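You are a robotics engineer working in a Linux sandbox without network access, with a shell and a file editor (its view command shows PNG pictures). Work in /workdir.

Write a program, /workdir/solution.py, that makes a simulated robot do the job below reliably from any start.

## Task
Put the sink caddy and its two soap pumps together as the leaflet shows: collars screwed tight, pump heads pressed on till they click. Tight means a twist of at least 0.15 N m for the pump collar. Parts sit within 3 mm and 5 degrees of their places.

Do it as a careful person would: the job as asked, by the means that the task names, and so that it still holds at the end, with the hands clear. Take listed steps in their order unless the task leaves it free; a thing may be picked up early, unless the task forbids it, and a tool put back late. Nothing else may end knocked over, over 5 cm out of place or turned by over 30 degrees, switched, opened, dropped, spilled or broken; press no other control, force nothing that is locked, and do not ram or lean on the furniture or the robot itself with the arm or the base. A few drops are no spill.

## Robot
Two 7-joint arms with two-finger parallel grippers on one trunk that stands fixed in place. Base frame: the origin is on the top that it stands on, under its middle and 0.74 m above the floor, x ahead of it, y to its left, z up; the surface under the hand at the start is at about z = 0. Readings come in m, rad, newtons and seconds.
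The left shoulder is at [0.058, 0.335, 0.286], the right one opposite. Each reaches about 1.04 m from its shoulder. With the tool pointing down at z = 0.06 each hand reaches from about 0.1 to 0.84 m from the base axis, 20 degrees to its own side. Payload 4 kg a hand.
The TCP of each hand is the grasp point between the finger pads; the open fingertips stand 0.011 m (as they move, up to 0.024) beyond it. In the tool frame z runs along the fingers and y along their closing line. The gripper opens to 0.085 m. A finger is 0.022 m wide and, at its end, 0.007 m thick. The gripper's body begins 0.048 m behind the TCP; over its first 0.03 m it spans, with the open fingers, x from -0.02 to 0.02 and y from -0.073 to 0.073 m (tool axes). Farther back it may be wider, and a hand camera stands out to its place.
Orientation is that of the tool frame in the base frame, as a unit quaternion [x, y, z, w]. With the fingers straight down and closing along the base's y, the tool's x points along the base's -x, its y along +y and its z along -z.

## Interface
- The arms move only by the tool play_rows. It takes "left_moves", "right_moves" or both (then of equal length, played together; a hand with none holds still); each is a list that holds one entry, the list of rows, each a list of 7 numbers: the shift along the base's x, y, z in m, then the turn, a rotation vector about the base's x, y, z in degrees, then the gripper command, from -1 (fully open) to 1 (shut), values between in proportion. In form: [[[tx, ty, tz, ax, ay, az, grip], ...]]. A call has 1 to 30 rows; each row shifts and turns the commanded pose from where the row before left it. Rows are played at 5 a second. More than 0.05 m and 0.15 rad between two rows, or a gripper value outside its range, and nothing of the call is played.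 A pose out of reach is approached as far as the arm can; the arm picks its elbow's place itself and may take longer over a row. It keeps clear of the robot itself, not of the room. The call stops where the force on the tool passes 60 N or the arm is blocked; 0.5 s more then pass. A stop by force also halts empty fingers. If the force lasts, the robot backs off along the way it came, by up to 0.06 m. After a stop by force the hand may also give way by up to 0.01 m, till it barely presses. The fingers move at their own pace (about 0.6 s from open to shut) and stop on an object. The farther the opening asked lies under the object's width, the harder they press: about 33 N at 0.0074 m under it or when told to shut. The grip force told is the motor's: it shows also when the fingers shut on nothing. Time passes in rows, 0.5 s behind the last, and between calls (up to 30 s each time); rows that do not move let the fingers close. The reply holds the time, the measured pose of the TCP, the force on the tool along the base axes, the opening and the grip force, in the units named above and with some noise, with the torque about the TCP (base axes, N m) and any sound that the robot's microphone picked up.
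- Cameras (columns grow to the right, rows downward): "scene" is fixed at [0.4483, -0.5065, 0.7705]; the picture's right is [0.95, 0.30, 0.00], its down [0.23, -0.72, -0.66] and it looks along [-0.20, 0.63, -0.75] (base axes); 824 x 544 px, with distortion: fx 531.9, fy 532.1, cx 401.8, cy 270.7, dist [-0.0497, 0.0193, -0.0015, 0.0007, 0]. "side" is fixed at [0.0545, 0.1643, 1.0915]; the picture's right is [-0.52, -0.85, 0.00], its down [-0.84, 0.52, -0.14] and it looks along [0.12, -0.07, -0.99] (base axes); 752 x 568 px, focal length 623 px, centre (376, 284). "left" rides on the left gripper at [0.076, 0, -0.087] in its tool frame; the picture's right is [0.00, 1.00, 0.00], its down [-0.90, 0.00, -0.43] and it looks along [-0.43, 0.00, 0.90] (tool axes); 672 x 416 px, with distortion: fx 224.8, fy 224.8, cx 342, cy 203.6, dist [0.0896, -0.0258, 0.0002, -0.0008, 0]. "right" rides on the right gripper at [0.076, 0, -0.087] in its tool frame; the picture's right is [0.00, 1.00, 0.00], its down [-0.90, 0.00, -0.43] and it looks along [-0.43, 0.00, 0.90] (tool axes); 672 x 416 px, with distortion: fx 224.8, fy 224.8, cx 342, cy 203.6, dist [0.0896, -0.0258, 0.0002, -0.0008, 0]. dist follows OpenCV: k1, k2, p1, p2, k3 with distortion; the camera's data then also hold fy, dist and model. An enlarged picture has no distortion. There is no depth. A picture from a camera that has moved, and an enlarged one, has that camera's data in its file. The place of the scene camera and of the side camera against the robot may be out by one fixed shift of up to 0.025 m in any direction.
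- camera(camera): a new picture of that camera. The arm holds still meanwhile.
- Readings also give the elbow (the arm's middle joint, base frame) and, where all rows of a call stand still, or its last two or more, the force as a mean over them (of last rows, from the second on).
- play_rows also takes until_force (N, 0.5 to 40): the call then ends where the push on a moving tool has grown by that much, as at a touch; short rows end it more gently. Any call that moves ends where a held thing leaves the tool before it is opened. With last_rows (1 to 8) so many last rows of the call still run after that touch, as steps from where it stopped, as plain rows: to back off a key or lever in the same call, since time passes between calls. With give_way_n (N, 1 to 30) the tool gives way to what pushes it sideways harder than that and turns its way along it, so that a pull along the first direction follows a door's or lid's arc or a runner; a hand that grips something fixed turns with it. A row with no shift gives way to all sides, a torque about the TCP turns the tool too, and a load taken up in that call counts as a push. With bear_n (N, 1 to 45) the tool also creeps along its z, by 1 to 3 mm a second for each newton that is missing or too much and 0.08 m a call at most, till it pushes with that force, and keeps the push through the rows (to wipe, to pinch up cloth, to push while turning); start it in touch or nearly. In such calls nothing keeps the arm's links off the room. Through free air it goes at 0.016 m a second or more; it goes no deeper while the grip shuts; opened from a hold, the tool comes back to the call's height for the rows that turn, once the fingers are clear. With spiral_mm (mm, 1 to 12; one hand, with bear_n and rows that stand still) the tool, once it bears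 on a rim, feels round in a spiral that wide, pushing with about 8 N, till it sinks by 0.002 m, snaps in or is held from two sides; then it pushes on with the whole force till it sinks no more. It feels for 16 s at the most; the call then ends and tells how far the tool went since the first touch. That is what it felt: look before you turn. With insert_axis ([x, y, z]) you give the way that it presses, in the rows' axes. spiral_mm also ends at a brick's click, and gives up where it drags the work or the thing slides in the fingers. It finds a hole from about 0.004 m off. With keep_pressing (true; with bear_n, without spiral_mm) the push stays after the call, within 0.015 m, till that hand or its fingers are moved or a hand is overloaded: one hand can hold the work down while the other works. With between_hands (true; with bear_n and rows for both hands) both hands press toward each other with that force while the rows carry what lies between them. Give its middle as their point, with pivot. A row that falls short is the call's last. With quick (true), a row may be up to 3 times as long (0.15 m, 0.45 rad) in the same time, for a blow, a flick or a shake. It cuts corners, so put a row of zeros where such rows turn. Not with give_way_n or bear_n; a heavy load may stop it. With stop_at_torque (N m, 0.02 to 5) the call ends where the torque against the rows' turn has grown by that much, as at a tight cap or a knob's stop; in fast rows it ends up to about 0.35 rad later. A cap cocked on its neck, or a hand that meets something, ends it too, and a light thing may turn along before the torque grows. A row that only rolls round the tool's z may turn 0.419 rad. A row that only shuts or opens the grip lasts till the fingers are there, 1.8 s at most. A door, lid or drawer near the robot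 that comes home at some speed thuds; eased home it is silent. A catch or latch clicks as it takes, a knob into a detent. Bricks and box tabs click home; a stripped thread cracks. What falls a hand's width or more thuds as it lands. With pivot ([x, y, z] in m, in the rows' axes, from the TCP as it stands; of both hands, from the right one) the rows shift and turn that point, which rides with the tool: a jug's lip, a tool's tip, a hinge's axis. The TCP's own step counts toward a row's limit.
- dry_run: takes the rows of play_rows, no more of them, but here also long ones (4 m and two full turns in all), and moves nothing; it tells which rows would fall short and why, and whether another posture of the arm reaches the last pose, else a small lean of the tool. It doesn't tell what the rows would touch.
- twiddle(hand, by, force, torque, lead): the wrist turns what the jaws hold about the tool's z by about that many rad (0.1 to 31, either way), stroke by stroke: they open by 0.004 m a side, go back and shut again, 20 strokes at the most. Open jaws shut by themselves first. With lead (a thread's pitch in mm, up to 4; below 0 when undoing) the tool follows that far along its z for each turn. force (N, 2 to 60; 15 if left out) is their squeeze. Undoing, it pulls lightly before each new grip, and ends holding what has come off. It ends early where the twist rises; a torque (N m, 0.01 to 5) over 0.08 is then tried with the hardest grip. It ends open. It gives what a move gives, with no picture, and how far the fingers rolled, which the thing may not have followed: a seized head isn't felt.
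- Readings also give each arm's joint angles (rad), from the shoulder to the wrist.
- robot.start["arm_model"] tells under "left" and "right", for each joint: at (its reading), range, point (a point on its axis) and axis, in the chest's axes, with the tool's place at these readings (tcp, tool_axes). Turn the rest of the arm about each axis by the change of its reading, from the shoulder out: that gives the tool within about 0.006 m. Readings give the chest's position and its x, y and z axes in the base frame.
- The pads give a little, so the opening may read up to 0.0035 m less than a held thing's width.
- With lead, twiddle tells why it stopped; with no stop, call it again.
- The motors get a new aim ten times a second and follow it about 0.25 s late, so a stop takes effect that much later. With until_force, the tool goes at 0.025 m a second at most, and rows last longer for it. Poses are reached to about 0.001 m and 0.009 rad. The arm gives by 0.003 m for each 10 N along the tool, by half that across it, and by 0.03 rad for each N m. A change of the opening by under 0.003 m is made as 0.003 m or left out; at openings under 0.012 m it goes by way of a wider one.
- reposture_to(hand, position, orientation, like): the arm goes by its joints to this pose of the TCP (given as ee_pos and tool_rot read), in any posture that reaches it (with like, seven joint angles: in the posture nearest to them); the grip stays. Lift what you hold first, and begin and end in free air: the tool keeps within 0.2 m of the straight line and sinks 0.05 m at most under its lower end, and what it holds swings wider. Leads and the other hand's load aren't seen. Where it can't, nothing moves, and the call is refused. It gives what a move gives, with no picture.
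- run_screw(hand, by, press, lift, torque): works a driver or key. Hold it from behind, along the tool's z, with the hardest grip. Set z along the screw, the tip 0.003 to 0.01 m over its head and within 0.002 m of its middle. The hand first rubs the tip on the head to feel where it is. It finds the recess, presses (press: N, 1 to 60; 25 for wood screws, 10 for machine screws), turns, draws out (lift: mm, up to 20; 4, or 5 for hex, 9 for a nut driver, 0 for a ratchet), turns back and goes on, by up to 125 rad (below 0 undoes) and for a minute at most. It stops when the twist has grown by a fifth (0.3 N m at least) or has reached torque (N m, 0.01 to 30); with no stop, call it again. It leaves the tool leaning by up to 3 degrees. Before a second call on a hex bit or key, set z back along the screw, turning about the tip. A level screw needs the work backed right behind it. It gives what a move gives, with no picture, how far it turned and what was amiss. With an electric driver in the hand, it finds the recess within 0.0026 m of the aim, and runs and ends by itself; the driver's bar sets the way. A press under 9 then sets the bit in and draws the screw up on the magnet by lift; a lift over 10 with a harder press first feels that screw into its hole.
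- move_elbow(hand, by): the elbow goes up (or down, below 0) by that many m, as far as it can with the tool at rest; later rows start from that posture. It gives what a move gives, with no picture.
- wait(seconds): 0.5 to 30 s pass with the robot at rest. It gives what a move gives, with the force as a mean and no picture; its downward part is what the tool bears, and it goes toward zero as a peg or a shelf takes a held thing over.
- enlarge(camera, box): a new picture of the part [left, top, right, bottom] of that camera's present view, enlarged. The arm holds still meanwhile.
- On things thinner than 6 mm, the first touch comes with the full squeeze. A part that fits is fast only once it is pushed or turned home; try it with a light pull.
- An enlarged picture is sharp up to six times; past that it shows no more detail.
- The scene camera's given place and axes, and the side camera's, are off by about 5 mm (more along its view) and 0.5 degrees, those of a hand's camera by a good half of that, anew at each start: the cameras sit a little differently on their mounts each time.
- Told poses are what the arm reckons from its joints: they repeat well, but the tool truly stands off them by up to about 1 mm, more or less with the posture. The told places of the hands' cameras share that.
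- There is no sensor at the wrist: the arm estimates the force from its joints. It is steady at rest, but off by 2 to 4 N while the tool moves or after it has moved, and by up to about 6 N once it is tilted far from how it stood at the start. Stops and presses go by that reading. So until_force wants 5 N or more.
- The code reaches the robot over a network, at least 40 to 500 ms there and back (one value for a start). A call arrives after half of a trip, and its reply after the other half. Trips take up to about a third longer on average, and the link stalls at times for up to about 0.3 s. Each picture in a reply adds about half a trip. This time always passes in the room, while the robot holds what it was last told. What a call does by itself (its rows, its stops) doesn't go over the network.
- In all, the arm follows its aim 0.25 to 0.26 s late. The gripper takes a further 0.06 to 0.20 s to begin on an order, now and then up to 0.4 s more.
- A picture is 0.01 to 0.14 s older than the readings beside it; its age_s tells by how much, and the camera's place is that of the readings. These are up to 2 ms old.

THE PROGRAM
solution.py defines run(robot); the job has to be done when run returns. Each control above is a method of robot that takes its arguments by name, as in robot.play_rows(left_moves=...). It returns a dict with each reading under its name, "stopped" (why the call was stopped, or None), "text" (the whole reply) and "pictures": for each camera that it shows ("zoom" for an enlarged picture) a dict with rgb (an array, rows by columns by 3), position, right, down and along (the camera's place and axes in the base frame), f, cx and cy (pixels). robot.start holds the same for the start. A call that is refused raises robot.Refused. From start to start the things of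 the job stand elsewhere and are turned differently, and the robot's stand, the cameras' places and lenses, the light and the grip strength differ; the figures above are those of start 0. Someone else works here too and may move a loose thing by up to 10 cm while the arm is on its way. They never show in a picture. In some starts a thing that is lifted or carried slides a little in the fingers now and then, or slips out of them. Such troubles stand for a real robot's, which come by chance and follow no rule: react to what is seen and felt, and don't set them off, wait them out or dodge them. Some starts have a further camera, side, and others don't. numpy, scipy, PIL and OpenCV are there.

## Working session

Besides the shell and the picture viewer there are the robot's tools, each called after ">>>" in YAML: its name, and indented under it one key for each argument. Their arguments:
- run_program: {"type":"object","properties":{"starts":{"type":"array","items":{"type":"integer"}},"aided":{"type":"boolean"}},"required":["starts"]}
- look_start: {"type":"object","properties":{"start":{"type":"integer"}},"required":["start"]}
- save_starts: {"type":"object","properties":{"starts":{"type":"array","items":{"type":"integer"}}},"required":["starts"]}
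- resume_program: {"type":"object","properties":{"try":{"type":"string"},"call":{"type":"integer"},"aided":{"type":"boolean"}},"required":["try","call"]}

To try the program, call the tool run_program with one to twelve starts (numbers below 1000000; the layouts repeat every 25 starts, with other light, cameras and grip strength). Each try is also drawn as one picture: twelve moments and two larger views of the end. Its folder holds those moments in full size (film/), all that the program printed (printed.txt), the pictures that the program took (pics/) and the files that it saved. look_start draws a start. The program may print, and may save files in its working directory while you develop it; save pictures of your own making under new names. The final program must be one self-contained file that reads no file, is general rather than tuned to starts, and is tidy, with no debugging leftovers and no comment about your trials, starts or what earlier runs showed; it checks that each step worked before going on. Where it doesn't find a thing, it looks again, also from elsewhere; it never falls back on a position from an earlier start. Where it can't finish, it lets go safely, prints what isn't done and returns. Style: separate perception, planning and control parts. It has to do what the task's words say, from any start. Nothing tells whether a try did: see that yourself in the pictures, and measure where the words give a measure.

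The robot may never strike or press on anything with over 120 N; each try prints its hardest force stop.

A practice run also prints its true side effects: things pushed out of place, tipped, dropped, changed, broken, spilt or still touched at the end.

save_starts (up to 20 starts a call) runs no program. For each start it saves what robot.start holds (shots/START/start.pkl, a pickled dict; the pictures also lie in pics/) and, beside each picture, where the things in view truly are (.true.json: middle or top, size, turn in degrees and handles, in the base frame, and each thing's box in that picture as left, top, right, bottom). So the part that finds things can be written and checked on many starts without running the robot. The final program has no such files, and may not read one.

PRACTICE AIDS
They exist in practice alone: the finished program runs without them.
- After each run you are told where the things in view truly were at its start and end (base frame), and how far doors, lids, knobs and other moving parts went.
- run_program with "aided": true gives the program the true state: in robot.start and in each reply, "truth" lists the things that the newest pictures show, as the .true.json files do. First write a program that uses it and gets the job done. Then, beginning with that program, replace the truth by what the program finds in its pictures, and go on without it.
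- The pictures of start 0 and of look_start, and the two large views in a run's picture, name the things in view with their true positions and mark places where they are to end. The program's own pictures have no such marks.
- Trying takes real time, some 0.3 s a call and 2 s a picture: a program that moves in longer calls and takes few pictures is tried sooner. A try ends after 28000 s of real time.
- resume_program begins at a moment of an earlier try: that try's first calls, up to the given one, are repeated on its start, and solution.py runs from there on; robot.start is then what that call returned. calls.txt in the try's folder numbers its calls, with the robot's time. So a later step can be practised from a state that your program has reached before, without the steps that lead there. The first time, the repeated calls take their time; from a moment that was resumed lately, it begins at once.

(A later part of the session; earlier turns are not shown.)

```bash
cd /workdir; cat src/30_world.py src/40_pictures.py src/45_matching.py
```

```text
# ======================================================================================
# What is known of the room
# ======================================================================================

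class Part:
    """One thing, on the table or in its `carrier`. `pose` is None while its place is unknown or a hand holds it."""

    def __init__(self, shape, pose=None, carrier=None):
        self.shape, self.pose, self.carrier = shape, pose, carrier

    @property
    def middle(self):
        return self.pose.apply(self.shape.middle)

    @property
    def top(self):
        return self.pose.apply(UP * self.shape.height)

    @property
    def corners(self):
        return self.pose.apply(self.shape.corners)

    def distance(self, points):
        return self.shape.distance((points - self.pose.p) @ self.pose.R)


class World:
    """The parts, the robot's fixed body and a map of whatever else stands around."""

    def __init__(self, shoulders, room):
        self.shoulders, self.room = shoulders, room
        self.parts = []

    def of_shape(self, shape):
        return [part for part in self.parts if part.shape is shape]

    @property
    def placed(self):
        return [part for part in self.parts if part.pose]

    def riders(self, carrier):
        return [part for part in self.placed if part.carrier is carrier]

    def move(self, part, pose):
        """Puts a part at a new pose, with all that it carries."""
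        for rider in self.riders(part):
            rider.pose = pose @ part.pose.inverse() @ rider.pose
        part.pose = pose

    def with_riders(self, part):
        """The shape of a part together with all that it carries."""
        members = [(rider.shape, part.pose.inverse() @ rider.pose) for rider in self.riders(part)]
        return Group([(part.shape, Pose()), *members], repeats=1) if members else part.shape

    def robot_distance(self, points):
        distances = [TRUNK.distance(points), rod_distance(points, *MAST[:2]) - MAST[2]]
        for shoulder in self.shoulders:
            distances.append(rod_distance(points, shoulder * [1, 1, 0], shoulder) - LINK_RADIUS)
            distances.append(np.linalg.norm(points - shoulder, axis=-1) - 0.075)
        return np.minimum.reduce(distances)

    def part_distance(self, points, ignore=(), within=0.08):
        """Distance to the nearest part; exact where it is under `within`."""
        nearest = np.full(points.shape[:-1], within)
        low = np.flatnonzero(points[..., 2] < 0.2 + within)
        flat, near_table = nearest.reshape(-1), points.reshape(-1, 3)[low]
        for part in self.placed:
            if part in ignore:
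                continue
            offset = near_table - part.middle
            close = np.einsum("ij,ij->i", offset, offset) < (part.shape.extent + within) ** 2
            flat[low[close]] = np.minimum(flat[low[close]], part.distance(near_table[close]))
        return nearest

    def distance(self, points, ignore=()):
        """Distance to the nearest obstacle other than the table, less a margin for what is known roughly."""
        return np.minimum.reduce([self.part_distance(points, ignore), self.robot_distance(points) - 0.006,
                                  self.room.distance(points) - 0.004])


# ======================================================================================
# Perception: pictures and the map of the room
# ======================================================================================

class Picture:
    """A picture with its camera, whose told place is put right by `correction`."""

    def __init__(self, data, correction=Pose()):
        self.rgb = data["rgb"]
        self.size = np.array(self.rgb.shape[1::-1])
        axes = Rotation.from_matrix(np.array([data["right"], data["down"], data["along"]]).T).as_matrix()
        self.camera = correction @ Pose(data["position"], axes)
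        self.focal = np.array([data["f"], data.get("fy", data["f"])])
        self.centre = np.array([data["cx"], data["cy"]]) - 0.5
        self.distortion = np.array(data.get("dist", [0.0] * 5))
        self.hidden = np.zeros(self.rgb.shape[:2], bool)

    def project(self, points, camera=None):
        """Pixel of each point; far outside the picture for points that the lens cannot see."""
        camera = camera or self.camera
        local = (points - camera.p) @ camera.R
        depth = np.maximum(local[..., 2], 1e-3)
        x, y = local[..., 0] / depth, local[..., 1] / depth
        if not self.distortion.any():
            return np.where((local[..., 2] > 1e-3)[..., None], np.stack([x, y], -1) * self.focal + self.centre, -1e4)
        r2 = np.minimum(x * x + y * y, 4.0)
        k1, k2, p1, p2, k3 = self.distortion
        radial = 1 + r2 * (k1 + r2 * (k2 + r2 * k3))
        bent = np.stack([x * radial + 2 * p1 * x * y + p2 * (r2 + 2 * x * x),
                         y * radial + 2 * p2 * x * y + p1 * (r2 + 2 * y * y)], -1)
        return np.where((r2 < 3.2)[..., None], bent * self.focal + self.centre, -1e4)

    def on_plane(self, pixels, height=0.0):
        """Where the rays through these pixels meet a level plane."""
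        lens = np.array([[self.focal[0], 0, self.centre[0]], [0, self.focal[1], self.centre[1]], [0, 0, 1]])
        flat = cv2.undistortPoints(np.array(pixels, float).reshape(-1, 1, 2), lens, self.distortion)[:, 0]
        rays = np.c_[flat, np.ones(len(flat))] @ self.camera.R.T
        return self.camera.p + rays * ((height - self.camera.p[2]) / np.minimum(rays[:, 2], -0.02))[:, None]

    def pixels_per_metre(self, points):
        return self.focal[0] / np.maximum((points - self.camera.p) @ self.camera.R[:, 2], 0.02)

    def inside(self, pixels, border=1):
        return np.all((pixels >= border) & (pixels <= self.size - 1 - border), -1)

    def lookup(self, image, pixels):
        """The image's value at each pixel, and zero outside it."""
        x, y = np.moveaxis(np.clip(np.rint(pixels), 0, self.size - 1).astype(int), -1, 0)
        inside = self.inside(pixels, 0)
        return np.where(inside if image.ndim == 2 else inside[..., None], image[y, x], image.dtype.type(0))

    def covered_by(self, solids):
        """The pixels that these convex solids, each given by its corners, cover."""
        mask = np.zeros(self.rgb.shape[:2], np.uint8)
        for corners in solids:
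            pixels = self.project(corners)
            pixels = pixels[pixels[:, 0] > -9e3]
            if len(pixels) > 2:
                cv2.fillConvexPoly(mask, cv2.convexHull(np.rint(pixels).astype(np.int32)), 1)
        return mask.astype(bool)

    def smooth(self):
        return cv2.GaussianBlur(self.rgb.astype(np.float32), (0, 0), 0.8)

    def colours(self, blur=0.8):
        """Log brightness, red against blue, and green against both."""
        red, green, blue = np.moveaxis(np.log(cv2.GaussianBlur(self.rgb.astype(np.float32), (0, 0), blur) + 4), -1, 0)
        return np.dstack([(red + green + blue) / 3, red - blue, green - (red + blue) / 2])


def disc(radius):
    return cv2.getStructuringElement(cv2.MORPH_ELLIPSE, (2 * radius + 1,) * 2)


def grown(mask, radius):
    """The mask widened by so many pixels, or narrowed for a radius under 0."""
    return (cv2.dilate if radius > 0 else cv2.erode)(mask.astype(np.uint8), disc(abs(radius))).astype(bool)


def large_patches(mask, least):
    _, labels, stats, _ = cv2.connectedComponentsWithStats(mask.astype(np.uint8), connectivity=4)
    return mask & (stats[:, cv2.CC_STAT_AREA] >= least)[labels]


def ramp(value, low, high):
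    """Goes from 0 at `low` to 1 at `high`."""
    return np.clip((value - low) / (high - low), 0, 1)


class Scan:
    """A wide picture sorted into the table's warm colour, the smooth and bare part of that, and the parts' colours."""

    def __init__(self, picture):
        self.picture = picture
        colours = picture.colours()
        brightness, warmth, greenness = np.moveaxis(colours, -1, 0)
        slopes = [cv2.Sobel(picture.colours(1.0), -1, k, 1 - k, scale=1 / 8) for k in (0, 1)]
        smooth = np.linalg.norm(np.dstack(slopes), axis=-1) * np.exp(np.minimum(brightness - 4.4, 0)) < 0.035
        tone, untinted = warmth + 0.2 * (brightness - 4.7), np.abs(greenness - 0.07) < 0.09
        counts, bins = np.histogram(tone[smooth & untinted & ~picture.hidden], np.arange(0.46, 1.0, 0.02))
        usual = bins[ndimage.gaussian_filter1d(counts.astype(float), 2).argmax()] + 0.01
        glaring = (picture.smooth[..., 0] > 244) & (warmth > 0.12) & (tone < usual + 0.22)
        wooden = ((tone > usual - 0.13) & (tone < usual + 0.22) & untinted | glaring) & ~picture.hidden
        self.table = large_patches(grown(grown(wooden, -1), 1), 500)
        self.bare = self.table & grown(grown(large_patches(self.table & smooth, 300), 2), -2)
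        lighter, warmer, _ = np.moveaxis(colours - self.table_around(colours), -1, 0)
        neutral = ramp(np.abs(warmth - 0.05), 0.35, 0.15) * ramp(np.abs(greenness), 0.12, 0.06)
        self.shades = {
            "amber": ramp(warmer, 0.12, 0.35),
            "green": ramp(greenness, 0.15, 0.25) * ramp(warmth, 0.7, 0.4),
            "grey": neutral,
            "white": neutral * ramp(lighter, -0.5, -0.2),
            "black": ramp(lighter, -0.15, -0.5) * ramp(warmer, 0.15, -0.05) * ramp(np.abs(greenness), 0.16, 0.1),
            "steel": ramp(warmer, -0.04, -0.16) * ramp(warmth, -0.4, -0.2) * ramp(greenness, 0.16, 0.1) * ramp(lighter, -1, -0.6),
            "mirror": np.maximum(neutral, 0.6 * ~self.bare * ramp(np.abs(warmer), 0.6, 0.4)),
            "wood": grown(grown(~smooth, 5), -4) * ramp(np.abs(warmer), 0.45, 0.3) * ramp(lighter, -1.1, -0.7)}

    def table_around(self, colours):
        """The colour of the bare table nearest to each pixel."""
        weighted = cv2.resize(np.dstack([colours, np.ones(self.bare.shape)]) * self.bare[..., None], None,
                              fx=0.25, fy=0.25, interpolation=cv2.INTER_AREA)
        spread = sum(cv2.GaussianBlur(weighted, (0, 0), reach) / reach ** 3 for reach in (2, 6, 18))
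        return cv2.resize(spread[..., :3] / (spread[..., 3:] + 1e-12), self.picture.size)

    def share(self, shade, points):
        """The mean of a map over the last axis of these points, leaving out those that cannot be seen."""
        pixels = self.picture.project(points)
        seen = self.picture.lookup(~self.picture.hidden, pixels)
        return np.sum(self.picture.lookup(shade, pixels) * seen, -1) / np.maximum(seen.sum(-1), 0.6 * seen.shape[-1])


class Room:
    """The table's extent, the wall behind it and a height map of the things that are no parts."""

    CELL = 0.01
    ORIGIN = np.array([-0.7, -1.25, 0.0])
    LEVELS = np.arange(0.01, 0.28, 0.02)

    def __init__(self):
        self.ground = self.ORIGIN + np.moveaxis(np.mgrid[:170, :250, :1], 0, -1)[:, :, 0] * self.CELL
        self.votes = np.zeros((2, *self.ground.shape[:2]))
        self.views, self.excused = [], []
        self.table = self.bare = self.hull = np.zeros(self.ground.shape[:2], bool)
        self.wall = (heading(0), 0.7)
        self.heights = self.field = None

    def add(self, scan, exact=True):
        """Takes in which pixels of a wide picture show the bare table."""
        picture, bare = scan.picture, scan.table
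        if exact:
            self.views.append((picture, bare))
        pixels = picture.project(self.ground)
        self.votes += [picture.lookup(bare, pixels), picture.lookup(~bare & ~picture.hidden, pixels)]
        self.outline_table()

    def outline_table(self):
        """The table is the largest patch of its colour; the wall runs along its far long side."""
        seen = grown(grown(self.votes[0] > 0.5 * self.votes[1], -2), 2)
        labels, count = ndimage.label(grown(seen, 3))
        if not count:
            return
        self.bare = seen & (labels == 1 + np.argmax(np.bincount(labels.ravel())[1:]))
        cells = np.argwhere(self.bare)[:, ::-1].astype(np.int32)
        self.hull = cv2.fillConvexPoly(np.zeros(seen.shape, np.uint8), cv2.convexHull(cells), 1).astype(bool)
        corners = cv2.boxPoints(cv2.minAreaRect(cells))
        self.table = cv2.fillConvexPoly(np.zeros(seen.shape, np.uint8), np.rint(corners).astype(np.int32), 1) > 0
        across = unit(np.r_[min(np.diff(corners[:3, ::-1], axis=0), key=np.linalg.norm), 0])
        across = across * np.sign(across[0])
        self.wall = (across, (self.ground[self.bare] @ across).max())

    def at(self, cells, points):
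        """The value of a map under each point."""
        index = np.rint((points[..., :2] - self.ORIGIN[:2]) / self.CELL).astype(int)
        index = np.clip(index, 0, np.array(cells.shape[:2]) - 1)
        return cells[index[..., 0], index[..., 1]]

    def carve(self, parts):
        """Whatever hides the table in every view, and has never been taken for a part, is an obstacle."""
        self.excused += [(part.pose.apply(solid.corners())[:, None] + 0.004 * BALL).reshape(-1, 3)
                         for part in parts for solid in part.shape.solids]
        inland = grown(self.hull, -3) | self.table & (self.ground @ self.wall[0] > self.wall[1] - 0.3)
        columns = self.ground[inland]
        standing = np.ones(len(columns), bool)
        heights = np.zeros(len(columns))
        masks = [(picture, bare, ~grown(bare | picture.hidden | picture.covered_by(self.excused), 3))
                 for picture, bare in self.views]
        for level in self.LEVELS:
            points = columns[standing] + UP * level
            clear, foreign = np.zeros((2, len(points)), bool)
            for picture, bare, strange in masks:
                pixels = picture.project(points)
                clear |= picture.lookup(bare, pixels)
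                foreign |= picture.lookup(strange, pixels)
            standing[standing] = ~clear & (foreign | (level > 0.04))
            heights[standing] = level + 0.01
        self.heights = np.zeros(self.table.shape)
        self.heights[inland] = heights
        solid = self.heights[..., None] > np.arange(0.005, 0.4, self.CELL)
        self.field = ndimage.distance_transform_edt(~solid, self.CELL).astype(np.float32) - self.CELL / 2

    def distance(self, points):
        """Distance to the wall or a mapped obstacle; until the map is made, anything low may be one."""
        to_wall = self.wall[1] - points @ self.wall[0]
        if self.field is None:
            return np.minimum(to_wall, points[..., 2] - self.LEVELS[-1])
        index = np.moveaxis((points - self.ORIGIN) / self.CELL - [0, 0, 0.5], -1, 0)
        return np.minimum(to_wall, ndimage.map_coordinates(self.field, index, order=1, mode="nearest"))


# ======================================================================================
# Perception: matching shapes to pictures
# ======================================================================================

SIGHT_STEPS = np.cumsum(np.geomspace(0.0005, 0.004, 64))


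class Outline:
    """The lines of a shape that a camera sees when the shape stands at `pose`, in the shape's own frame.

    `crisp` marks the lines that show in any light: the borders of each colour and the rims of hollows.
    `inward` is the side of each border on which its colour lies, and 0 for the other lines.
    """

    def __init__(self, shape, pose, picture, others=()):
        eye = pose.inverse().apply(picture.camera.p)
        density = picture.pixels_per_metre(pose.apply(shape.middle))
        spacing, names = max(shape.extent / 16, 4 / density), sorted(set(shape.colours))
        lines = [(*line, names.index(colour)) for solid, colour in zip(shape.solids, shape.colours)
                 for line in solid.lines(eye, spacing)]
        lines += [(*line, -1) for hollow in shape.hollows for line in hollow.lines(eye, spacing, hollow=True)]
        table = np.concatenate([np.c_[p, np.broadcast_to([*rest], (len(p), 2)), np.broadcast_to(along, p.shape)]
                                for p, along, *rest in lines])
        table = table[np.unique(table[:, :3].round(5), axis=0, return_index=True)[1]]
        pixels = picture.project(pose.apply(table[:, :3]))
        in_view = picture.inside(pixels, 3) & ~picture.lookup(picture.hidden, pixels)
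        table, self.share_in_view = table[(table[:, 3] > 0) & in_view], in_view.mean()
        rays = table[:, None, :3] + unit(eye - table[:, :3])[:, None] * SIGHT_STEPS[:, None]
        blocked = shape.contains(rays).any(1)
        for other in others:
            blocked[~blocked] = other.shape.contains((other.pose.inverse() @ pose).apply(rays[~blocked]), 0.001).any(1)
        self.points, (crispness, colour), self.tangents = table[~blocked, :3], table[~blocked, 3:5].T, table[~blocked, 5:]
        pixels, normals = self.in_picture(pose, picture)
        reach, self.inward = normals * (1.5 + 0.0012 * density), np.zeros(len(pixels))
        for index, name in enumerate(names):
            region = picture.covered_by([pose.apply(h) for h, c in zip(shape.hulls, shape.colours) if c == name])
            sides = picture.lookup(region, pixels + reach).astype(int) - picture.lookup(region, pixels - reach)
            self.inward[colour == index] = sides[colour == index]
        self.crisp = (self.inward != 0) | (crispness > 1)

    def in_picture(self, pose, picture):
        """Each point's pixel and the normal of its line there."""
        pixels = picture.project(pose.apply(self.points))
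        along = unit(picture.project(pose.apply(self.points + 1e-4 * self.tangents)) - pixels)
        return pixels, along[:, ::-1] * [1, -1]


class PadOutline(Outline):
    """The edges of the two finger pads of the open hand, in the tool frame."""

    def __init__(self, shape, pose, picture, others=()):
        ends = np.concatenate([PAD_EDGES, PAD_EDGES * [1, -1, 1]])
        table = np.array([[*(a + share * (b - a)), *unit(b - a)]
                          for a, b in ends for share in stations(np.linalg.norm(b - a), 0.0012)])
        table = table[picture.inside(picture.project(pose.apply(table[:, :3])), 3)]
        self.points, self.tangents = table[:, :3], table[:, 3:]
        self.crisp, self.inward = np.ones(len(table), bool), np.zeros(len(table))


def clarity_of(across, along, brightness):
    """How much a change of colour across a line, against that along it, looks like an edge, from 0 to 1."""
    contrast = (across / (1.2 + 0.012 * brightness)) ** 2
    return contrast / (1 + contrast) * across ** 2 / (across ** 2 + 4 * along ** 2 + 1e-6)


@functools.lru_cache(maxsize=3)
def edge_maps(picture, tolerance):
    """For eight directions, how clear an edge lies within so many pixels of each pixel."""
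    dx, dy = (cv2.Sobel(picture.smooth, -1, k, 1 - k, scale=1 / 8) for k in (1, 0))
    xx, xy, yy = (cv2.blur((a * b).sum(-1), (2, 2), anchor=(0, 0)) for a, b in ((dx, dx), (dx, dy), (dy, dy)))
    brightness, maps = picture.smooth.mean(-1), []
    for angle in np.arange(8) * math.pi / 8:
        across = np.maximum(xx * math.cos(angle) ** 2 + xy * math.sin(2 * angle) + yy * math.sin(angle) ** 2, 0)
        clarity = clarity_of(np.sqrt(across), np.sqrt(np.maximum(xx + yy - across, 0)), 2 * brightness) * ~picture.hidden
        maps.append(cv2.GaussianBlur(cv2.dilate(clarity, disc(max(1, tolerance - 1))), (0, 0), tolerance / 2))
    return np.array(maps)


def edge_scores(picture, lines, pose, R, p, tolerance):
    """How well the outline, taken at `pose`, meets edges when it is put at each of the poses (R, p)."""
    normals = lines.in_picture(pose, picture)[1][lines.crisp]
    bins = np.rint(np.arctan2(normals[:, 1], normals[:, 0]) * 8 / math.pi).astype(int) % 8
    maps = edge_maps(picture, int(np.clip(tolerance * picture.pixels_per_metre(pose.p), 1, 12) + 0.5))
    scores = np.zeros(len(p))
    for rows in np.array_split(np.arange(len(p)), 1 + len(p) // 1500):
        pixels = picture.project(lines.points[lines.crisp] @ R[rows].transpose(0, 2, 1) + p[rows, None])
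        x, y = np.moveaxis(np.clip(pixels + 0.5, 0, picture.size - 1).astype(int), -1, 0)
        scores[rows] = np.sum(maps[bins, y, x] * picture.inside(pixels), 1) / (len(bins) + 3)
    return scores


def nearest_edges(picture, pixels, normals, window):
    """How far along each normal the likeliest edge lies, and how clear it is, from 0 to 1."""
    step = max(0.7, window / 10)
    offsets = np.arange(-math.ceil(window / step) - 2, math.ceil(window / step) + 3) * step
    grid = pixels[:, None, None] + normals[:, None, None] * offsets[:, None] \
        + (normals[:, ::-1] * [1, -1])[:, None, None] * np.linspace(-3, 3, 4)[:, None, None]
    strips = cv2.remap(picture.smooth, grid.reshape(len(pixels), -1, 2).astype(np.float32), None, cv2.INTER_LINEAR,
                       borderMode=cv2.BORDER_REPLICATE).reshape(len(pixels), 4, -1, 3)
    profile = strips.mean(1)
    across = np.linalg.norm(profile[:, 2:] - profile[:, :-2], axis=-1) / (2 * step)
    along = np.linalg.norm(strips[:, 2:].mean(1) - strips[:, :2].mean(1), axis=-1)[:, 1:-1] / 4
    clarity = clarity_of(across, along, profile[:, 1:-1].mean(-1))
    peaks = (across[:, 1:-1] >= across[:, :-2]) & (across[:, 1:-1] > across[:, 2:])
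    merit = peaks * (clarity * across ** 0.25)[:, 1:-1] * np.exp(-(offsets[2:-2] / window) ** 2)
    rows, best = np.arange(len(pixels)), merit.argmax(1) + 1
    before, at, after = (across[rows, best + k] for k in (-1, 0, 1))
    between = np.clip((before - after) / np.minimum(2 * (before + after - 2 * at), -1e-6), -0.5, 0.5)
    return offsets[best + 1] + between * step, clarity[rows, best] * (merit.max(1) > 0)


class Belief:
    """Where a part is expected, and how far it may be off: `shift` along and `spin` about the axes of `frame`."""

    def __init__(self, pose, frame, shift, spin):
        self.pose, self.frame, self.spread = pose, frame, np.r_[shift, np.radians(spin)] + 1e-6

    @classmethod
    def resting(cls, shape, pose, slack, lean=0.2):
        """For a part that stands or lies, and whose outline may be off by `slack`."""
        axis = pose.R[:, 2]
        frame = upright(pose.apply(shape.middle), math.atan2(axis[1], axis[0]))
        swing = math.degrees(slack / shape.extent)
        if abs(axis[2]) > 0.9:
            return cls(pose, frame, [slack, slack, 0.001], [lean, lean, swing * bool(shape.repeats)])
        return cls(pose, frame, [slack, slack, 0.001], [4 * (shape is HEAD), 1.5, swing])

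    def moved(self, change):
        """The pose after a change (shift, rotation vector) within the frame."""
        return self.frame @ Pose(change[:3], Rotation.from_rotvec(change[3:]).as_matrix()) @ self.frame.inverse() @ self.pose

    def spread_of_poses(self, shift_step, spin_step):
        """Changes at even steps over all that is likely, with the poses (R, p) that they give."""
        steps = np.repeat([shift_step, spin_step], 3)
        counts = np.floor(2.5 * self.spread / steps + 0.3)
        changes = np.stack(np.meshgrid(*(np.arange(-n, n + 1) for n in counts)), -1).reshape(-1, 6) * steps
        changes = changes[np.sum((changes / self.spread) ** 2, 1) < 9]
        turns, local = Rotation.from_rotvec(changes[:, 3:]).as_matrix(), self.frame.inverse() @ self.pose
        return changes, self.frame.R @ turns @ local.R, self.frame.apply(turns @ local.p + changes[:, :3])


class Match:
    """A shape fitted to the edges in some pictures; `support` is the share of its crisp lines that show."""

    def __init__(self, shape, belief, pictures, others=(), window=0.002, change=np.zeros(6), outline=Outline):
        self.shape, self.change, self.support, self.swell = shape, np.array(change, float), 0.0, 0.0
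        self.pose, self.error = belief.moved(self.change), belief.spread
        for stage, share in enumerate((1, 0.7, 0.5, 0.35, 0.25, 0.2)):
            if stage % 3 == 0:
                self.views = [(picture, outline(shape, self.pose, picture, others)) for picture in pictures]
                self.views = [(picture, lines) for picture, lines in self.views if len(lines.points) > 8]
            if not self.views:
                return
            self.improve(belief, window * share)
        self.support = self.agreement()

    def improve(self, belief, window):
        """One robust least-squares step; a seventh unknown lets all borders swell or shrink alike."""
        nudged = [belief.moved(self.change + 1e-5 * axis) for axis in np.eye(6)]
        slopes, misses, weights, scales = [], [], [], []
        for picture, lines in self.views:
            pixels, normals = lines.in_picture(self.pose, picture)
            density = picture.pixels_per_metre(self.pose.apply(lines.points.mean(0)))
            reach, swelling = max(2.0, window * density), -lines.inward * density
            miss, clarity = nearest_edges(picture, pixels + normals * swelling[:, None] * self.swell, normals, reach)
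            moves = np.stack([picture.project(pose.apply(lines.points)) - pixels for pose in nudged], 1)
            slopes.append(np.c_[np.sum(moves * normals[:, None], -1) / 1e-5, swelling])
            misses.append(miss)
            weights.append(clarity * np.where(lines.crisp, 1, 0.3) * 25 / len(miss) / (0.3 + reach / 10) ** 2)
            scales.append(np.full(len(miss), reach / 3))
        slopes, misses, weights, scales = map(np.concatenate, (slopes, misses, weights, scales))
        prior, state, step = np.diag(np.r_[belief.spread, 0.0001] ** -2.0), np.r_[self.change, self.swell], np.zeros(7)
        for _ in range(5):
            weighted = slopes.T * (weights / (1 + ((misses - slopes @ step) / scales) ** 2) ** 2)
            covariance = np.linalg.inv(weighted @ slopes + prior)
            step = covariance @ (weighted @ misses - prior @ state)
        self.change, self.swell = (state + step)[:6], np.clip((state + step)[6], -0.0003, 0.0003)
        self.pose, self.error = belief.moved(self.change), np.sqrt(np.diag(covariance))[:6]

    def agreement(self):
        shown = []
        for picture, lines in self.views:
            pixels, normals = lines.in_picture(self.pose, picture)
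            density = picture.pixels_per_metre(self.pose.apply(lines.points.mean(0)))
            tolerance, swelling = 0.8 + 0.0002 * density, -lines.inward * density * self.swell
            miss, clarity = nearest_edges(picture, pixels + normals * swelling[:, None], normals, 2 * tolerance)
            shown.append((clarity * np.exp(-(miss / tolerance) ** 4))[lines.crisp])
        shown = np.concatenate(shown)
        return shown.sum() / (len(shown) + 3)


def best_match(shape, belief, pictures, others=(), tolerance=0.001, outline=Outline, tries=4):
    """The best fit of the shape among the poses that the belief allows."""
    changes, R, p = belief.spread_of_poses(1.2 * tolerance, 1.5 * tolerance / shape.extent)
    scores = -0.01 * np.sum((changes / belief.spread) ** 2, 1)
    for picture in pictures:
        lines = outline(shape, belief.pose, picture, others)
        scores += edge_scores(picture, lines, belief.pose, R, p, tolerance) / len(pictures)
    matches = []
    for _ in range(tries):
        best = scores.argmax()
        if matches and scores[best] < 0.75 * top:
            break
        top = top if matches else scores[best]
        matches.append(Match(shape, belief, pictures, others, 1.5 * tolerance, changes[best], outline))
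        apart = np.linalg.norm((changes - changes[best]) * np.repeat([1, shape.extent], 3), axis=1)
        scores[apart < 3 * tolerance] = -1
    return max(matches, key=lambda match: match.support - 0.01 * np.sum((match.change / belief.spread) ** 2))
```

```bash
cd /workdir; cat src/47_search.py src/50_eyes.py src/65_views.py src/70_control.py
```

```text
# ======================================================================================
# Perception: finding parts on the table
# ======================================================================================

class Sighting:
    """A pose at which a part seems to lie, and how strong the evidence for that is."""

    def __init__(self, shape, pose, score):
        self.shape, self.pose, self.score = shape, pose, score

    @property
    def middle(self):
        return self.pose.apply(self.shape.middle)

    def is_like(self, other):
        return (self.shape is other.shape and np.linalg.norm(self.middle - other.middle) < 0.012
                and self.pose.R[:, 2] @ other.pose.R[:, 2] > 0.8)


def places_with_colour(scan, shape, rest, spots):
    """Rows (x, y, 0, heading, merit) for where the resting shape would show its colours amid bare table."""
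    flesh = {colour: rest.apply(points) for colour, points in sorted(shape.flesh.items(), key=lambda item: item[0] == "wood")}
    for colour, points in flesh.items():
        inmost = min(points, key=lambda point: math.hypot(*point[:2]))
        pixels = 1 + int(math.hypot(*inmost[:2]) * scan.picture.focal[0] / (scan.picture.camera.p[2] - inmost[2]))
        spots = spots[scan.picture.lookup(grown(scan.shades[colour] > 0.4, pixels), scan.picture.project(spots + UP * inmost[2]))]
    footprint = rest.apply(shape.corners) * [1, 1, 0]
    around = np.array([footprint[np.argmax(footprint @ heading(a))] + 0.01 * heading(a) for a in np.arange(12) * math.pi / 6])
    repeats = shape.repeats if abs(rest.R[2, 2]) > 0.99 else 1
    count = math.ceil(2 * math.pi / repeats * np.linalg.norm(footprint, axis=1).max() / 0.008) if repeats else 1
    found = []
    for yaw in np.arange(count) * 2 * math.pi / (count * max(repeats, 1)):
        R, near, merit = turn(UP, yaw), spots, np.ones(len(spots))
        for colour, points in flesh.items():
            for some, least in ((points[:3], 0.25), (points, 0.45)):
                share = scan.share(scan.shades[colour], near[:, None] + some @ R.T)
                near, merit, share = (x[share > least] for x in (near, merit, share))
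            merit = np.minimum(merit, share)
        ring = near[:, None] + around @ R.T
        merit *= ramp(scan.share(scan.table, ring), 0.1, 0.6) * (1 - scan.share(scan.shades[next(iter(flesh))], ring))
        found.append(np.c_[near, np.full(len(near), yaw), merit][merit > 0.15])
    return np.concatenate(found)


def sightings(scan, shape, rest, spots):
    """Where a wide picture suggests that the shape lies in this resting pose, best first."""
    places = places_with_colour(scan, shape, rest, spots)
    R = turn(UP, places[:, 3]).reshape(-1, 3, 3)
    R, p = R @ rest.R, places[:, :3] + R @ rest.p
    merits, scores = places[:, 4], np.zeros(len(places))
    _, patches = np.unique(np.rint(places[:, :4] / [0.08, 0.08, 1, 1]), axis=0, return_inverse=True)
    for patch in sorted(set(patches), key=lambda k: -merits[patches == k].max())[:50]:
        rows = np.flatnonzero(patches == patch)
        pose = Pose(*(x[rows[merits[rows].argmax()]] for x in (p, R)))
        lines = Outline(shape, pose, scan.picture)
        scores[rows] = edge_scores(scan.picture, lines, pose, R[rows], p[rows], 0.004) * np.sqrt(merits[rows])
    found = []
    while len(scores) and scores.max() > 0.15 and len(found) < 8:
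        best = scores.argmax()
        found.append(Sighting(shape, Pose(p[best], R[best]), scores[best]))
        scores[np.linalg.norm(places[:, :2] - places[best, :2], axis=1) < shape.extent] = 0
    return found


# ======================================================================================
# Perception: taking pictures
# ======================================================================================

class Eyes:
    """Takes pictures with the hand cameras and marks where the robot itself is in the way."""

    def __init__(self, robot, arms, world):
        self.robot, self.arms, self.world = robot, arms, world
        self.mounts = {arm.side: Pose() for arm in arms}
        self.lenses = {}
        for arm in arms:
            lens = Picture(robot.start["pictures"][arm.side])
            self.lenses[arm.side] = (lens, arm.pose.inverse() @ lens.camera)
        for name in set(robot.start["pictures"]) - set(self.mounts):
            world.room.add(Scan(self.develop(robot.start["pictures"][name])), exact=False)

    def calibrate(self, arm):
        """Finds how the camera really sits on the hand, from the pads of the open fingers."""
        pads = [arm.pose.apply(PAD_EDGES * [1, side, 1]) for side in (-1, 1)]
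        pictures = [self.close(arm, pad, 0.012, masked=False) for pad in pads]
        lens, camera = self.lenses[arm.side]
        belief = Belief(arm.pose, arm.pose @ Pose(camera.p), [0.003] * 3, [0.35] * 3)
        match = best_match(BRUSH, belief, pictures, tolerance=0.0007, outline=PadOutline)
        if match.support > 0.6:
            self.mounts[arm.side] = match.pose.inverse() @ arm.pose
            self.lenses[arm.side] = (lens, self.mounts[arm.side] @ camera)
        return match.support > 0.6

    def robot_solids(self, without_hand=None):
        """Corner points of convex solids that together cover the robot."""
        balls = [(np.add(MAST[0], s * np.subtract(MAST[1], MAST[0])), MAST[2] + 0.01) for s in np.linspace(0, 1, 30)]
        for arm in self.arms:
            shoulder = arm.kinematics.shoulder
            balls += [(shoulder * [1, 1, s], LINK_RADIUS + 0.008) for s in np.linspace(0.1, 1, 8)] + [(shoulder, 0.08)]
            centres, radii, _ = Planner.body(arm, arm.joints[None], arm.opening)
            own = arm is without_hand
            balls += [(c, r + (0.002 if own else 0.008)) for c, r in zip(centres[0], radii)
                      if not own or r > 0.05 or (r < 0.021 and (c - arm.pose.p) @ arm.pose.R[:, 0] < 0.02)]
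        return [centre + radius * BALL for centre, radius in balls] + [solid.corners() for solid in TRUNK.solids]

    def develop(self, data, arm=None, masked=True):
        picture = Picture(data, arm.pose @ self.mounts[arm.side] @ arm.pose.inverse() if arm else Pose())
        if masked:
            picture.hidden = grown(picture.covered_by(self.robot_solids(arm)), 2)
        return picture

    def scan(self, arm):
        """A wide picture, sorted by colour, which also goes into the map of the room."""
        picture = self.develop(self.robot.camera(camera=arm.side)["pictures"][arm.side], arm)
        loads = [other.pose.apply(other.load) for other in self.arms if other.held]
        picture.hidden |= grown(picture.covered_by(loads), 6)
        scan = Scan(picture)
        self.world.room.add(scan)
        return scan

    def where(self, arm, points, tool=None):
        """Pixels of points in the wide picture that the hand's camera would take from this tool pose."""
        lens, camera = self.lenses[arm.side]
        return lens.project(points, (tool or arm.pose) @ camera)

    def close(self, arm, points, margin=0.01, masked=True):
        """An enlarged picture that takes in these points with a margin in metres, or None if out of view."""
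        lens, _ = self.lenses[arm.side]
        pixels = self.where(arm, (np.reshape(points, (-1, 1, 3)) + margin * BALL).reshape(-1, 3))
        pixels = pixels[pixels[:, 0] > -9e3]
        if not len(pixels) or not lens.inside(pixels.mean(0), 4):
            return None
        low, high = np.maximum(pixels.min(0), 0), np.minimum(pixels.max(0), lens.size)
        half = lens.size / 2 * np.clip(((high - low) / lens.size).max(), 1 / 7, 1)
        middle = np.clip((low + high) / 2, half, lens.size - half)
        box = np.rint(np.r_[middle - half, middle + half]).astype(int).tolist()
        return self.develop(self.robot.enlarge(camera=arm.side, box=box)["pictures"]["zoom"], arm, masked)


class Inspector:
    """Tells from pictures what lies where, and keeps the world up to date."""

    SURE = 0.5
    SEEN = 0.3
    LEAN = {BARREL: 1.0, PLUNGER: 2.0, COLLAR: 1.0, HEAD: 1.0, BRUSH: 1.0}

    def __init__(self, eyes, world):
        self.eyes, self.world = eyes, world
        self.rejected = []

    def spots_in(self, picture, spacing):
        """Points of the table that a picture shows steeply enough."""
        steps = np.arange(-0.55, 0.55, spacing)
        spots = np.stack(np.meshgrid(steps, steps, [0]), -1).reshape(-1, 3) + picture.camera.p * [1, 1, 0]
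        spots = spots[(unit(picture.camera.p - spots)[:, 2] > 0.6) & picture.inside(picture.project(spots))]
        return spots[self.world.room.at(self.world.room.table, spots)]

    def identify(self, arm, scan, shape, rests, count, ignore=()):
        """The poses of up to `count` parts of this shape that the scan suggests and a closer look bears out."""
        spots = self.spots_in(scan.picture, 0.004 if shape.extent < 0.06 else 0.007)
        seen = sorted((s for rest in rests for s in sightings(scan, shape, rest, spots)), key=lambda s: -s.score)
        others = [part for part in self.world.placed if part not in ignore]
        found, looks = [], count + 1 + len(rests)
        for sighting in seen:
            refusals = sum(sighting.is_like(earlier) for earlier in self.rejected)
            taken = [part.distance(sighting.middle) < 0.004 for part in others]
            if not looks or len(found) == count or refusals > 1 or any(taken):
                continue
            looks -= 1
            picture = self.eyes.close(arm, sighting.pose.apply(shape.corners), 0.015)
            belief = Belief.resting(shape, sighting.pose, max(0.004, shape.extent / 20))
            match = picture and best_match(shape, belief, [picture], self.near(others, sighting.middle),
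                                           max(0.0012, shape.extent / 40))
            if match and match.support > self.SURE and match.views[0][1].share_in_view > 0.55:
                found.append(match.pose)
                others.append(Part(shape, match.pose))
            else:
                self.rejected.append(sighting)
        return found

    @staticmethod
    def near(parts, point):
        return [part for part in parts if np.linalg.norm(part.middle - point) < part.shape.extent + 0.12]

    def measure(self, arm, part, pictures, slack):
        """Fits a part near where it is believed to be; tells whether it is there."""
        others = [other for other in self.world.placed if other is not part]
        if arm.held:
            others.append(Part(arm.held.shape, arm.pose @ arm.in_hand))
        belief = Belief.resting(part.shape, part.pose, slack, self.LEAN.get(part.shape, 0.2) if part.carrier else 0.2)
        match = all(pictures) and best_match(part.shape, belief, pictures, self.near(others, part.middle))
        if not match or match.support < self.SEEN:
            return False
        self.world.move(part, match.pose)
        return True

    def measure_held(self, arm):
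        """Finds how the held part sits between the fingers, where it may have slid."""
        shape, pose = arm.held.shape, arm.pose @ arm.in_hand
        picture = self.eyes.close(arm, pose.apply(shape.corners), 0.01, masked=False)
        grip = arm.pose @ Pose(UP * (fingertip(shape.width) - 0.01))
        sideways = 0.0005 + 0.004 * abs(arm.pose.R[2, 0])
        firm = best_match(shape, Belief(pose, grip, [0.0004, 0.0002, 0.0006], [0.2, 0.4, 0.5]), [picture], tries=1)
        slid = best_match(shape, Belief(pose, grip, [sideways, 0.0002, 0.0045], [0.2, 2.0, 0.5]), [picture])
        match = slid if slid.support > firm.support + 0.05 else firm
        if match.support > self.SEEN:
            arm.in_hand = arm.pose.inverse() @ match.pose


class Survey:
    """Chooses where to look next, until the table within reach has been seen from several sides."""

    HEIGHT = 0.34

    def __init__(self, world, planner, eyes):
        self.world, self.planner = world, planner
        ground = world.room.ground[::3, ::3].reshape(-1, 3)
        reach = np.min([np.linalg.norm((ground - s)[:, :2], axis=1) for s in world.shoulders], 0)
        self.spots = ground[(reach < 0.78) & (world.robot_distance(ground + UP * 0.02) > 0.01)]
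        self.looks = np.zeros(len(self.spots))
        self.options = []
        for arm in planner.arms:
            lens, camera = eyes.lenses[arm.side]
            for bearing in np.radians(np.arange(-140, 141, 20)):
                for reach, side in [(r, s) for r in (0.3, 0.42, 0.54) for s in (-1.8, -0.9, 0, 0.9, 1.8)]:
                    p = arm.kinematics.shoulder * [1, 1, 0] + heading(bearing) * reach + UP * self.HEIGHT
                    pose = Pose(p, tool_axes(bearing + side))
                    pixels = eyes.where(arm, self.spots, pose)
                    self.options.append((arm, pose, self.shown(lens, pixels, pose @ camera)))

    def shown(self, lens, pixels, camera):
        """Which spots a picture shows above the fingers, steeply enough and past the robot's own body."""
        toward = camera.p - self.spots
        shown = lens.inside(pixels, 12) & (pixels[:, 1] < lens.size[1] * 0.56) & (unit(toward)[:, 2] > 0.66)
        rays = self.spots[shown, None] + toward[shown, None] * np.linspace(0.08, 0.8, 8)[:, None]
        shown[shown] = self.world.robot_distance(rays).min(1) > 0.01
        return shown

    def note(self, picture):
        pixels = picture.project(self.spots)
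        self.looks += self.shown(picture, pixels, picture.camera) & ~picture.lookup(picture.hidden, pixels)

    def best_views(self, wanted=2):
        """Views worth taking, best first."""
        room = self.world.room
        near_table = room.at(grown(room.table, 3), self.spots)
        unknown = room.at(room.votes.sum(0) == 0, self.spots) & (self.spots @ room.wall[0] < room.wall[1])
        worth = near_table * (self.looks < wanted) * 0.3 ** self.looks + 0.1 * unknown * ~near_table
        over_table = ndimage.distance_transform_edt(~room.hull, room.CELL)
        rated = []
        for index, (arm, pose, shown) in enumerate(self.options):
            gain = worth[shown].sum()
            if gain > 5 and room.at(over_table, pose.p) < (0.02 if pose.p @ room.wall[0] > 0.1 else 0.15):
                rated.append((gain * (1 - 0.3 * np.linalg.norm(pose.p - arm.aim.p)), index))
        for _, index in sorted(rated, reverse=True):
            arm, pose, _ = self.options[index]
            if self.planner.strain(arm, [pose], WIDEST_OPENING, other_arm=True)[0] < 1.0:
                self.options[index] = (arm, pose, np.zeros(len(self.spots), bool))
                yield arm, pose


# ======================================================================================
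# Control
# ======================================================================================

class OutOfReach(Trouble):
    """The arm did not get to where it was sent."""


class Slipped(Trouble):
    """The held part left the fingers."""


class Arm:
    """Drives one arm and keeps track of its commanded pose and of what it holds."""

    def __init__(self, robot, side):
        self.robot, self.side = robot, side
        self.kinematics = Kinematics(robot.start, side)
        self.held = self.in_hand = None
        self.squeeze = -1.0
        self.read(robot.start)
        self.aim = self.pose

    def read(self, reply):
        reading = {key[len(self.side) + 1:]: value for key, value in reply.items() if key.startswith(self.side)}
        self.pose = Pose(reading["ee_pos"], Rotation.from_quat(reading["tool_rot"]).as_matrix())
        self.joints = np.array(reading["joint angles"])
        self.opening = reading["gripper_width"]
        self.force, self.torque = np.array(reading["ft_force"]), np.array(reading["ft_torque"])
        return reply

    @property
    def load(self):
        """The corners of the held part in the tool frame."""
        return None if self.held is None else self.in_hand.apply(self.held.shape.corners)

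    def rows_through(self, poses, step):
        rows, last = [], self.aim
        for pose in poses:
            shift, spin = last.step_to(pose)
            count = max(1, math.ceil(max(np.linalg.norm(shift) / step, np.linalg.norm(spin) / min(0.14, 8 * step))))
            rows += [[*(shift / count).tolist(), *np.degrees(spin / count).tolist(), self.squeeze]] * count
            last = pose
        return rows

    def play(self, rows, **options):
        """Plays rows and returns why they were stopped, if they were."""
        for first in range(0, len(rows), 30):
            reply = self.read(self.robot.play_rows(**{self.side + "_moves": [rows[first:first + 30]]}, **options))
            played = np.array(rows[first:first + 30])
            for row in played:
                self.aim = Pose(self.aim.p + row[:3], Rotation.from_rotvec(row[3:6], True).as_matrix() @ self.aim.R)
            shift, spin = self.pose.step_to(self.aim)
            astray = np.linalg.norm(shift) > 0.005 or np.linalg.norm(spin) > 0.04
            if reply["stopped"] or astray or "bear_n" in options:
                self.aim = self.pose
            if self.held and self.opening < self.held.shape.width - 0.005:
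                raise Slipped(f"the {self.held.shape.name} slipped out of the {self.side} hand")
            if reply["stopped"]:
                return reply["stopped"]
            if astray and "bear_n" not in options:
                raise OutOfReach(f"the {self.side} arm fell short of its aim")
        return None

    def move(self, *poses, step=0.03):
        """Straight moves through free air."""
        stopped = self.play(self.rows_through(poses, step))
        if stopped:
            raise OutOfReach(f"the {self.side} arm was stopped: {stopped}")

    def follow(self, corners, goal):
        """Follows a path that is straight in the joints between its corners."""
        poses = []
        for a, b in zip(corners, corners[1:]):
            q = np.linspace(a, b, 60)
            p, R, _, _ = self.kinematics.forward(q)
            spin = Rotation.from_matrix(R[1:] @ R[:-1].transpose(0, 2, 1)).magnitude()
            effort = np.r_[0, np.cumsum(np.maximum(np.linalg.norm(np.diff(p, axis=0), axis=1) / 0.04, spin / 0.13))]
            shares = np.interp(np.linspace(0, effort[-1], math.ceil(effort[-1]) + 2)[1:], effort, np.linspace(0, 1, 60))
            p, R, _, _ = self.kinematics.forward(a + shares[:, None] * (b - a))
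            poses += [Pose(*pose) for pose in zip(p, R)]
        self.move(*poses[:-1], goal, step=0.048)

    def feel(self, goal, force=6.0, step=0.005):
        """Moves until the tool touches something; tells whether it did."""
        return self.play(self.rows_through([goal], step), until_force=force) is not None

    def press(self, force, rows=4, **options):
        """Bears straight down with this force."""
        return self.play([[0, 0, 0, 0, 0, 0, self.squeeze]] * rows, bear_n=force, **options)

    def set_opening(self, width):
        self.squeeze = float(np.clip(1 - 2 * width / WIDEST_OPENING, -1, 1))
        self.play([[0, 0, 0, 0, 0, 0, self.squeeze]])

    def straighten_elbow(self):
        """Brings the elbow back over the arm, as the planner takes it to stand."""
        wanted, room = self.kinematics.solve(self.aim)
        if room > 0 and np.abs(self.joints - wanted).max() > 0.45:
            swing = np.linalg.norm(self.kinematics.forward((self.joints + wanted)[None] / 2)[0][0] - self.pose.p)
            log("elbow", self.side, self.joints, wanted.round(2), "swing", swing)
            if swing > 0.012:
                self.read(self.robot.move_elbow(hand=self.side, by=0.2))
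            if np.abs(self.joints - wanted).max() > 0.45:
                self.reposture(self.aim, wanted)
            self.aim = self.pose

    def reposture(self, goal, joints):
        try:
            self.read(self.robot.reposture_to(hand=self.side, position=goal.p.tolist(), like=joints.tolist(),
                                              orientation=Rotation.from_matrix(goal.R).as_quat().tolist()))
            log("reposture", self.side, self.joints, joints.round(2))
        except self.robot.Refused as refusal:
            log("reposture refused", refusal)
        self.aim = self.pose
```

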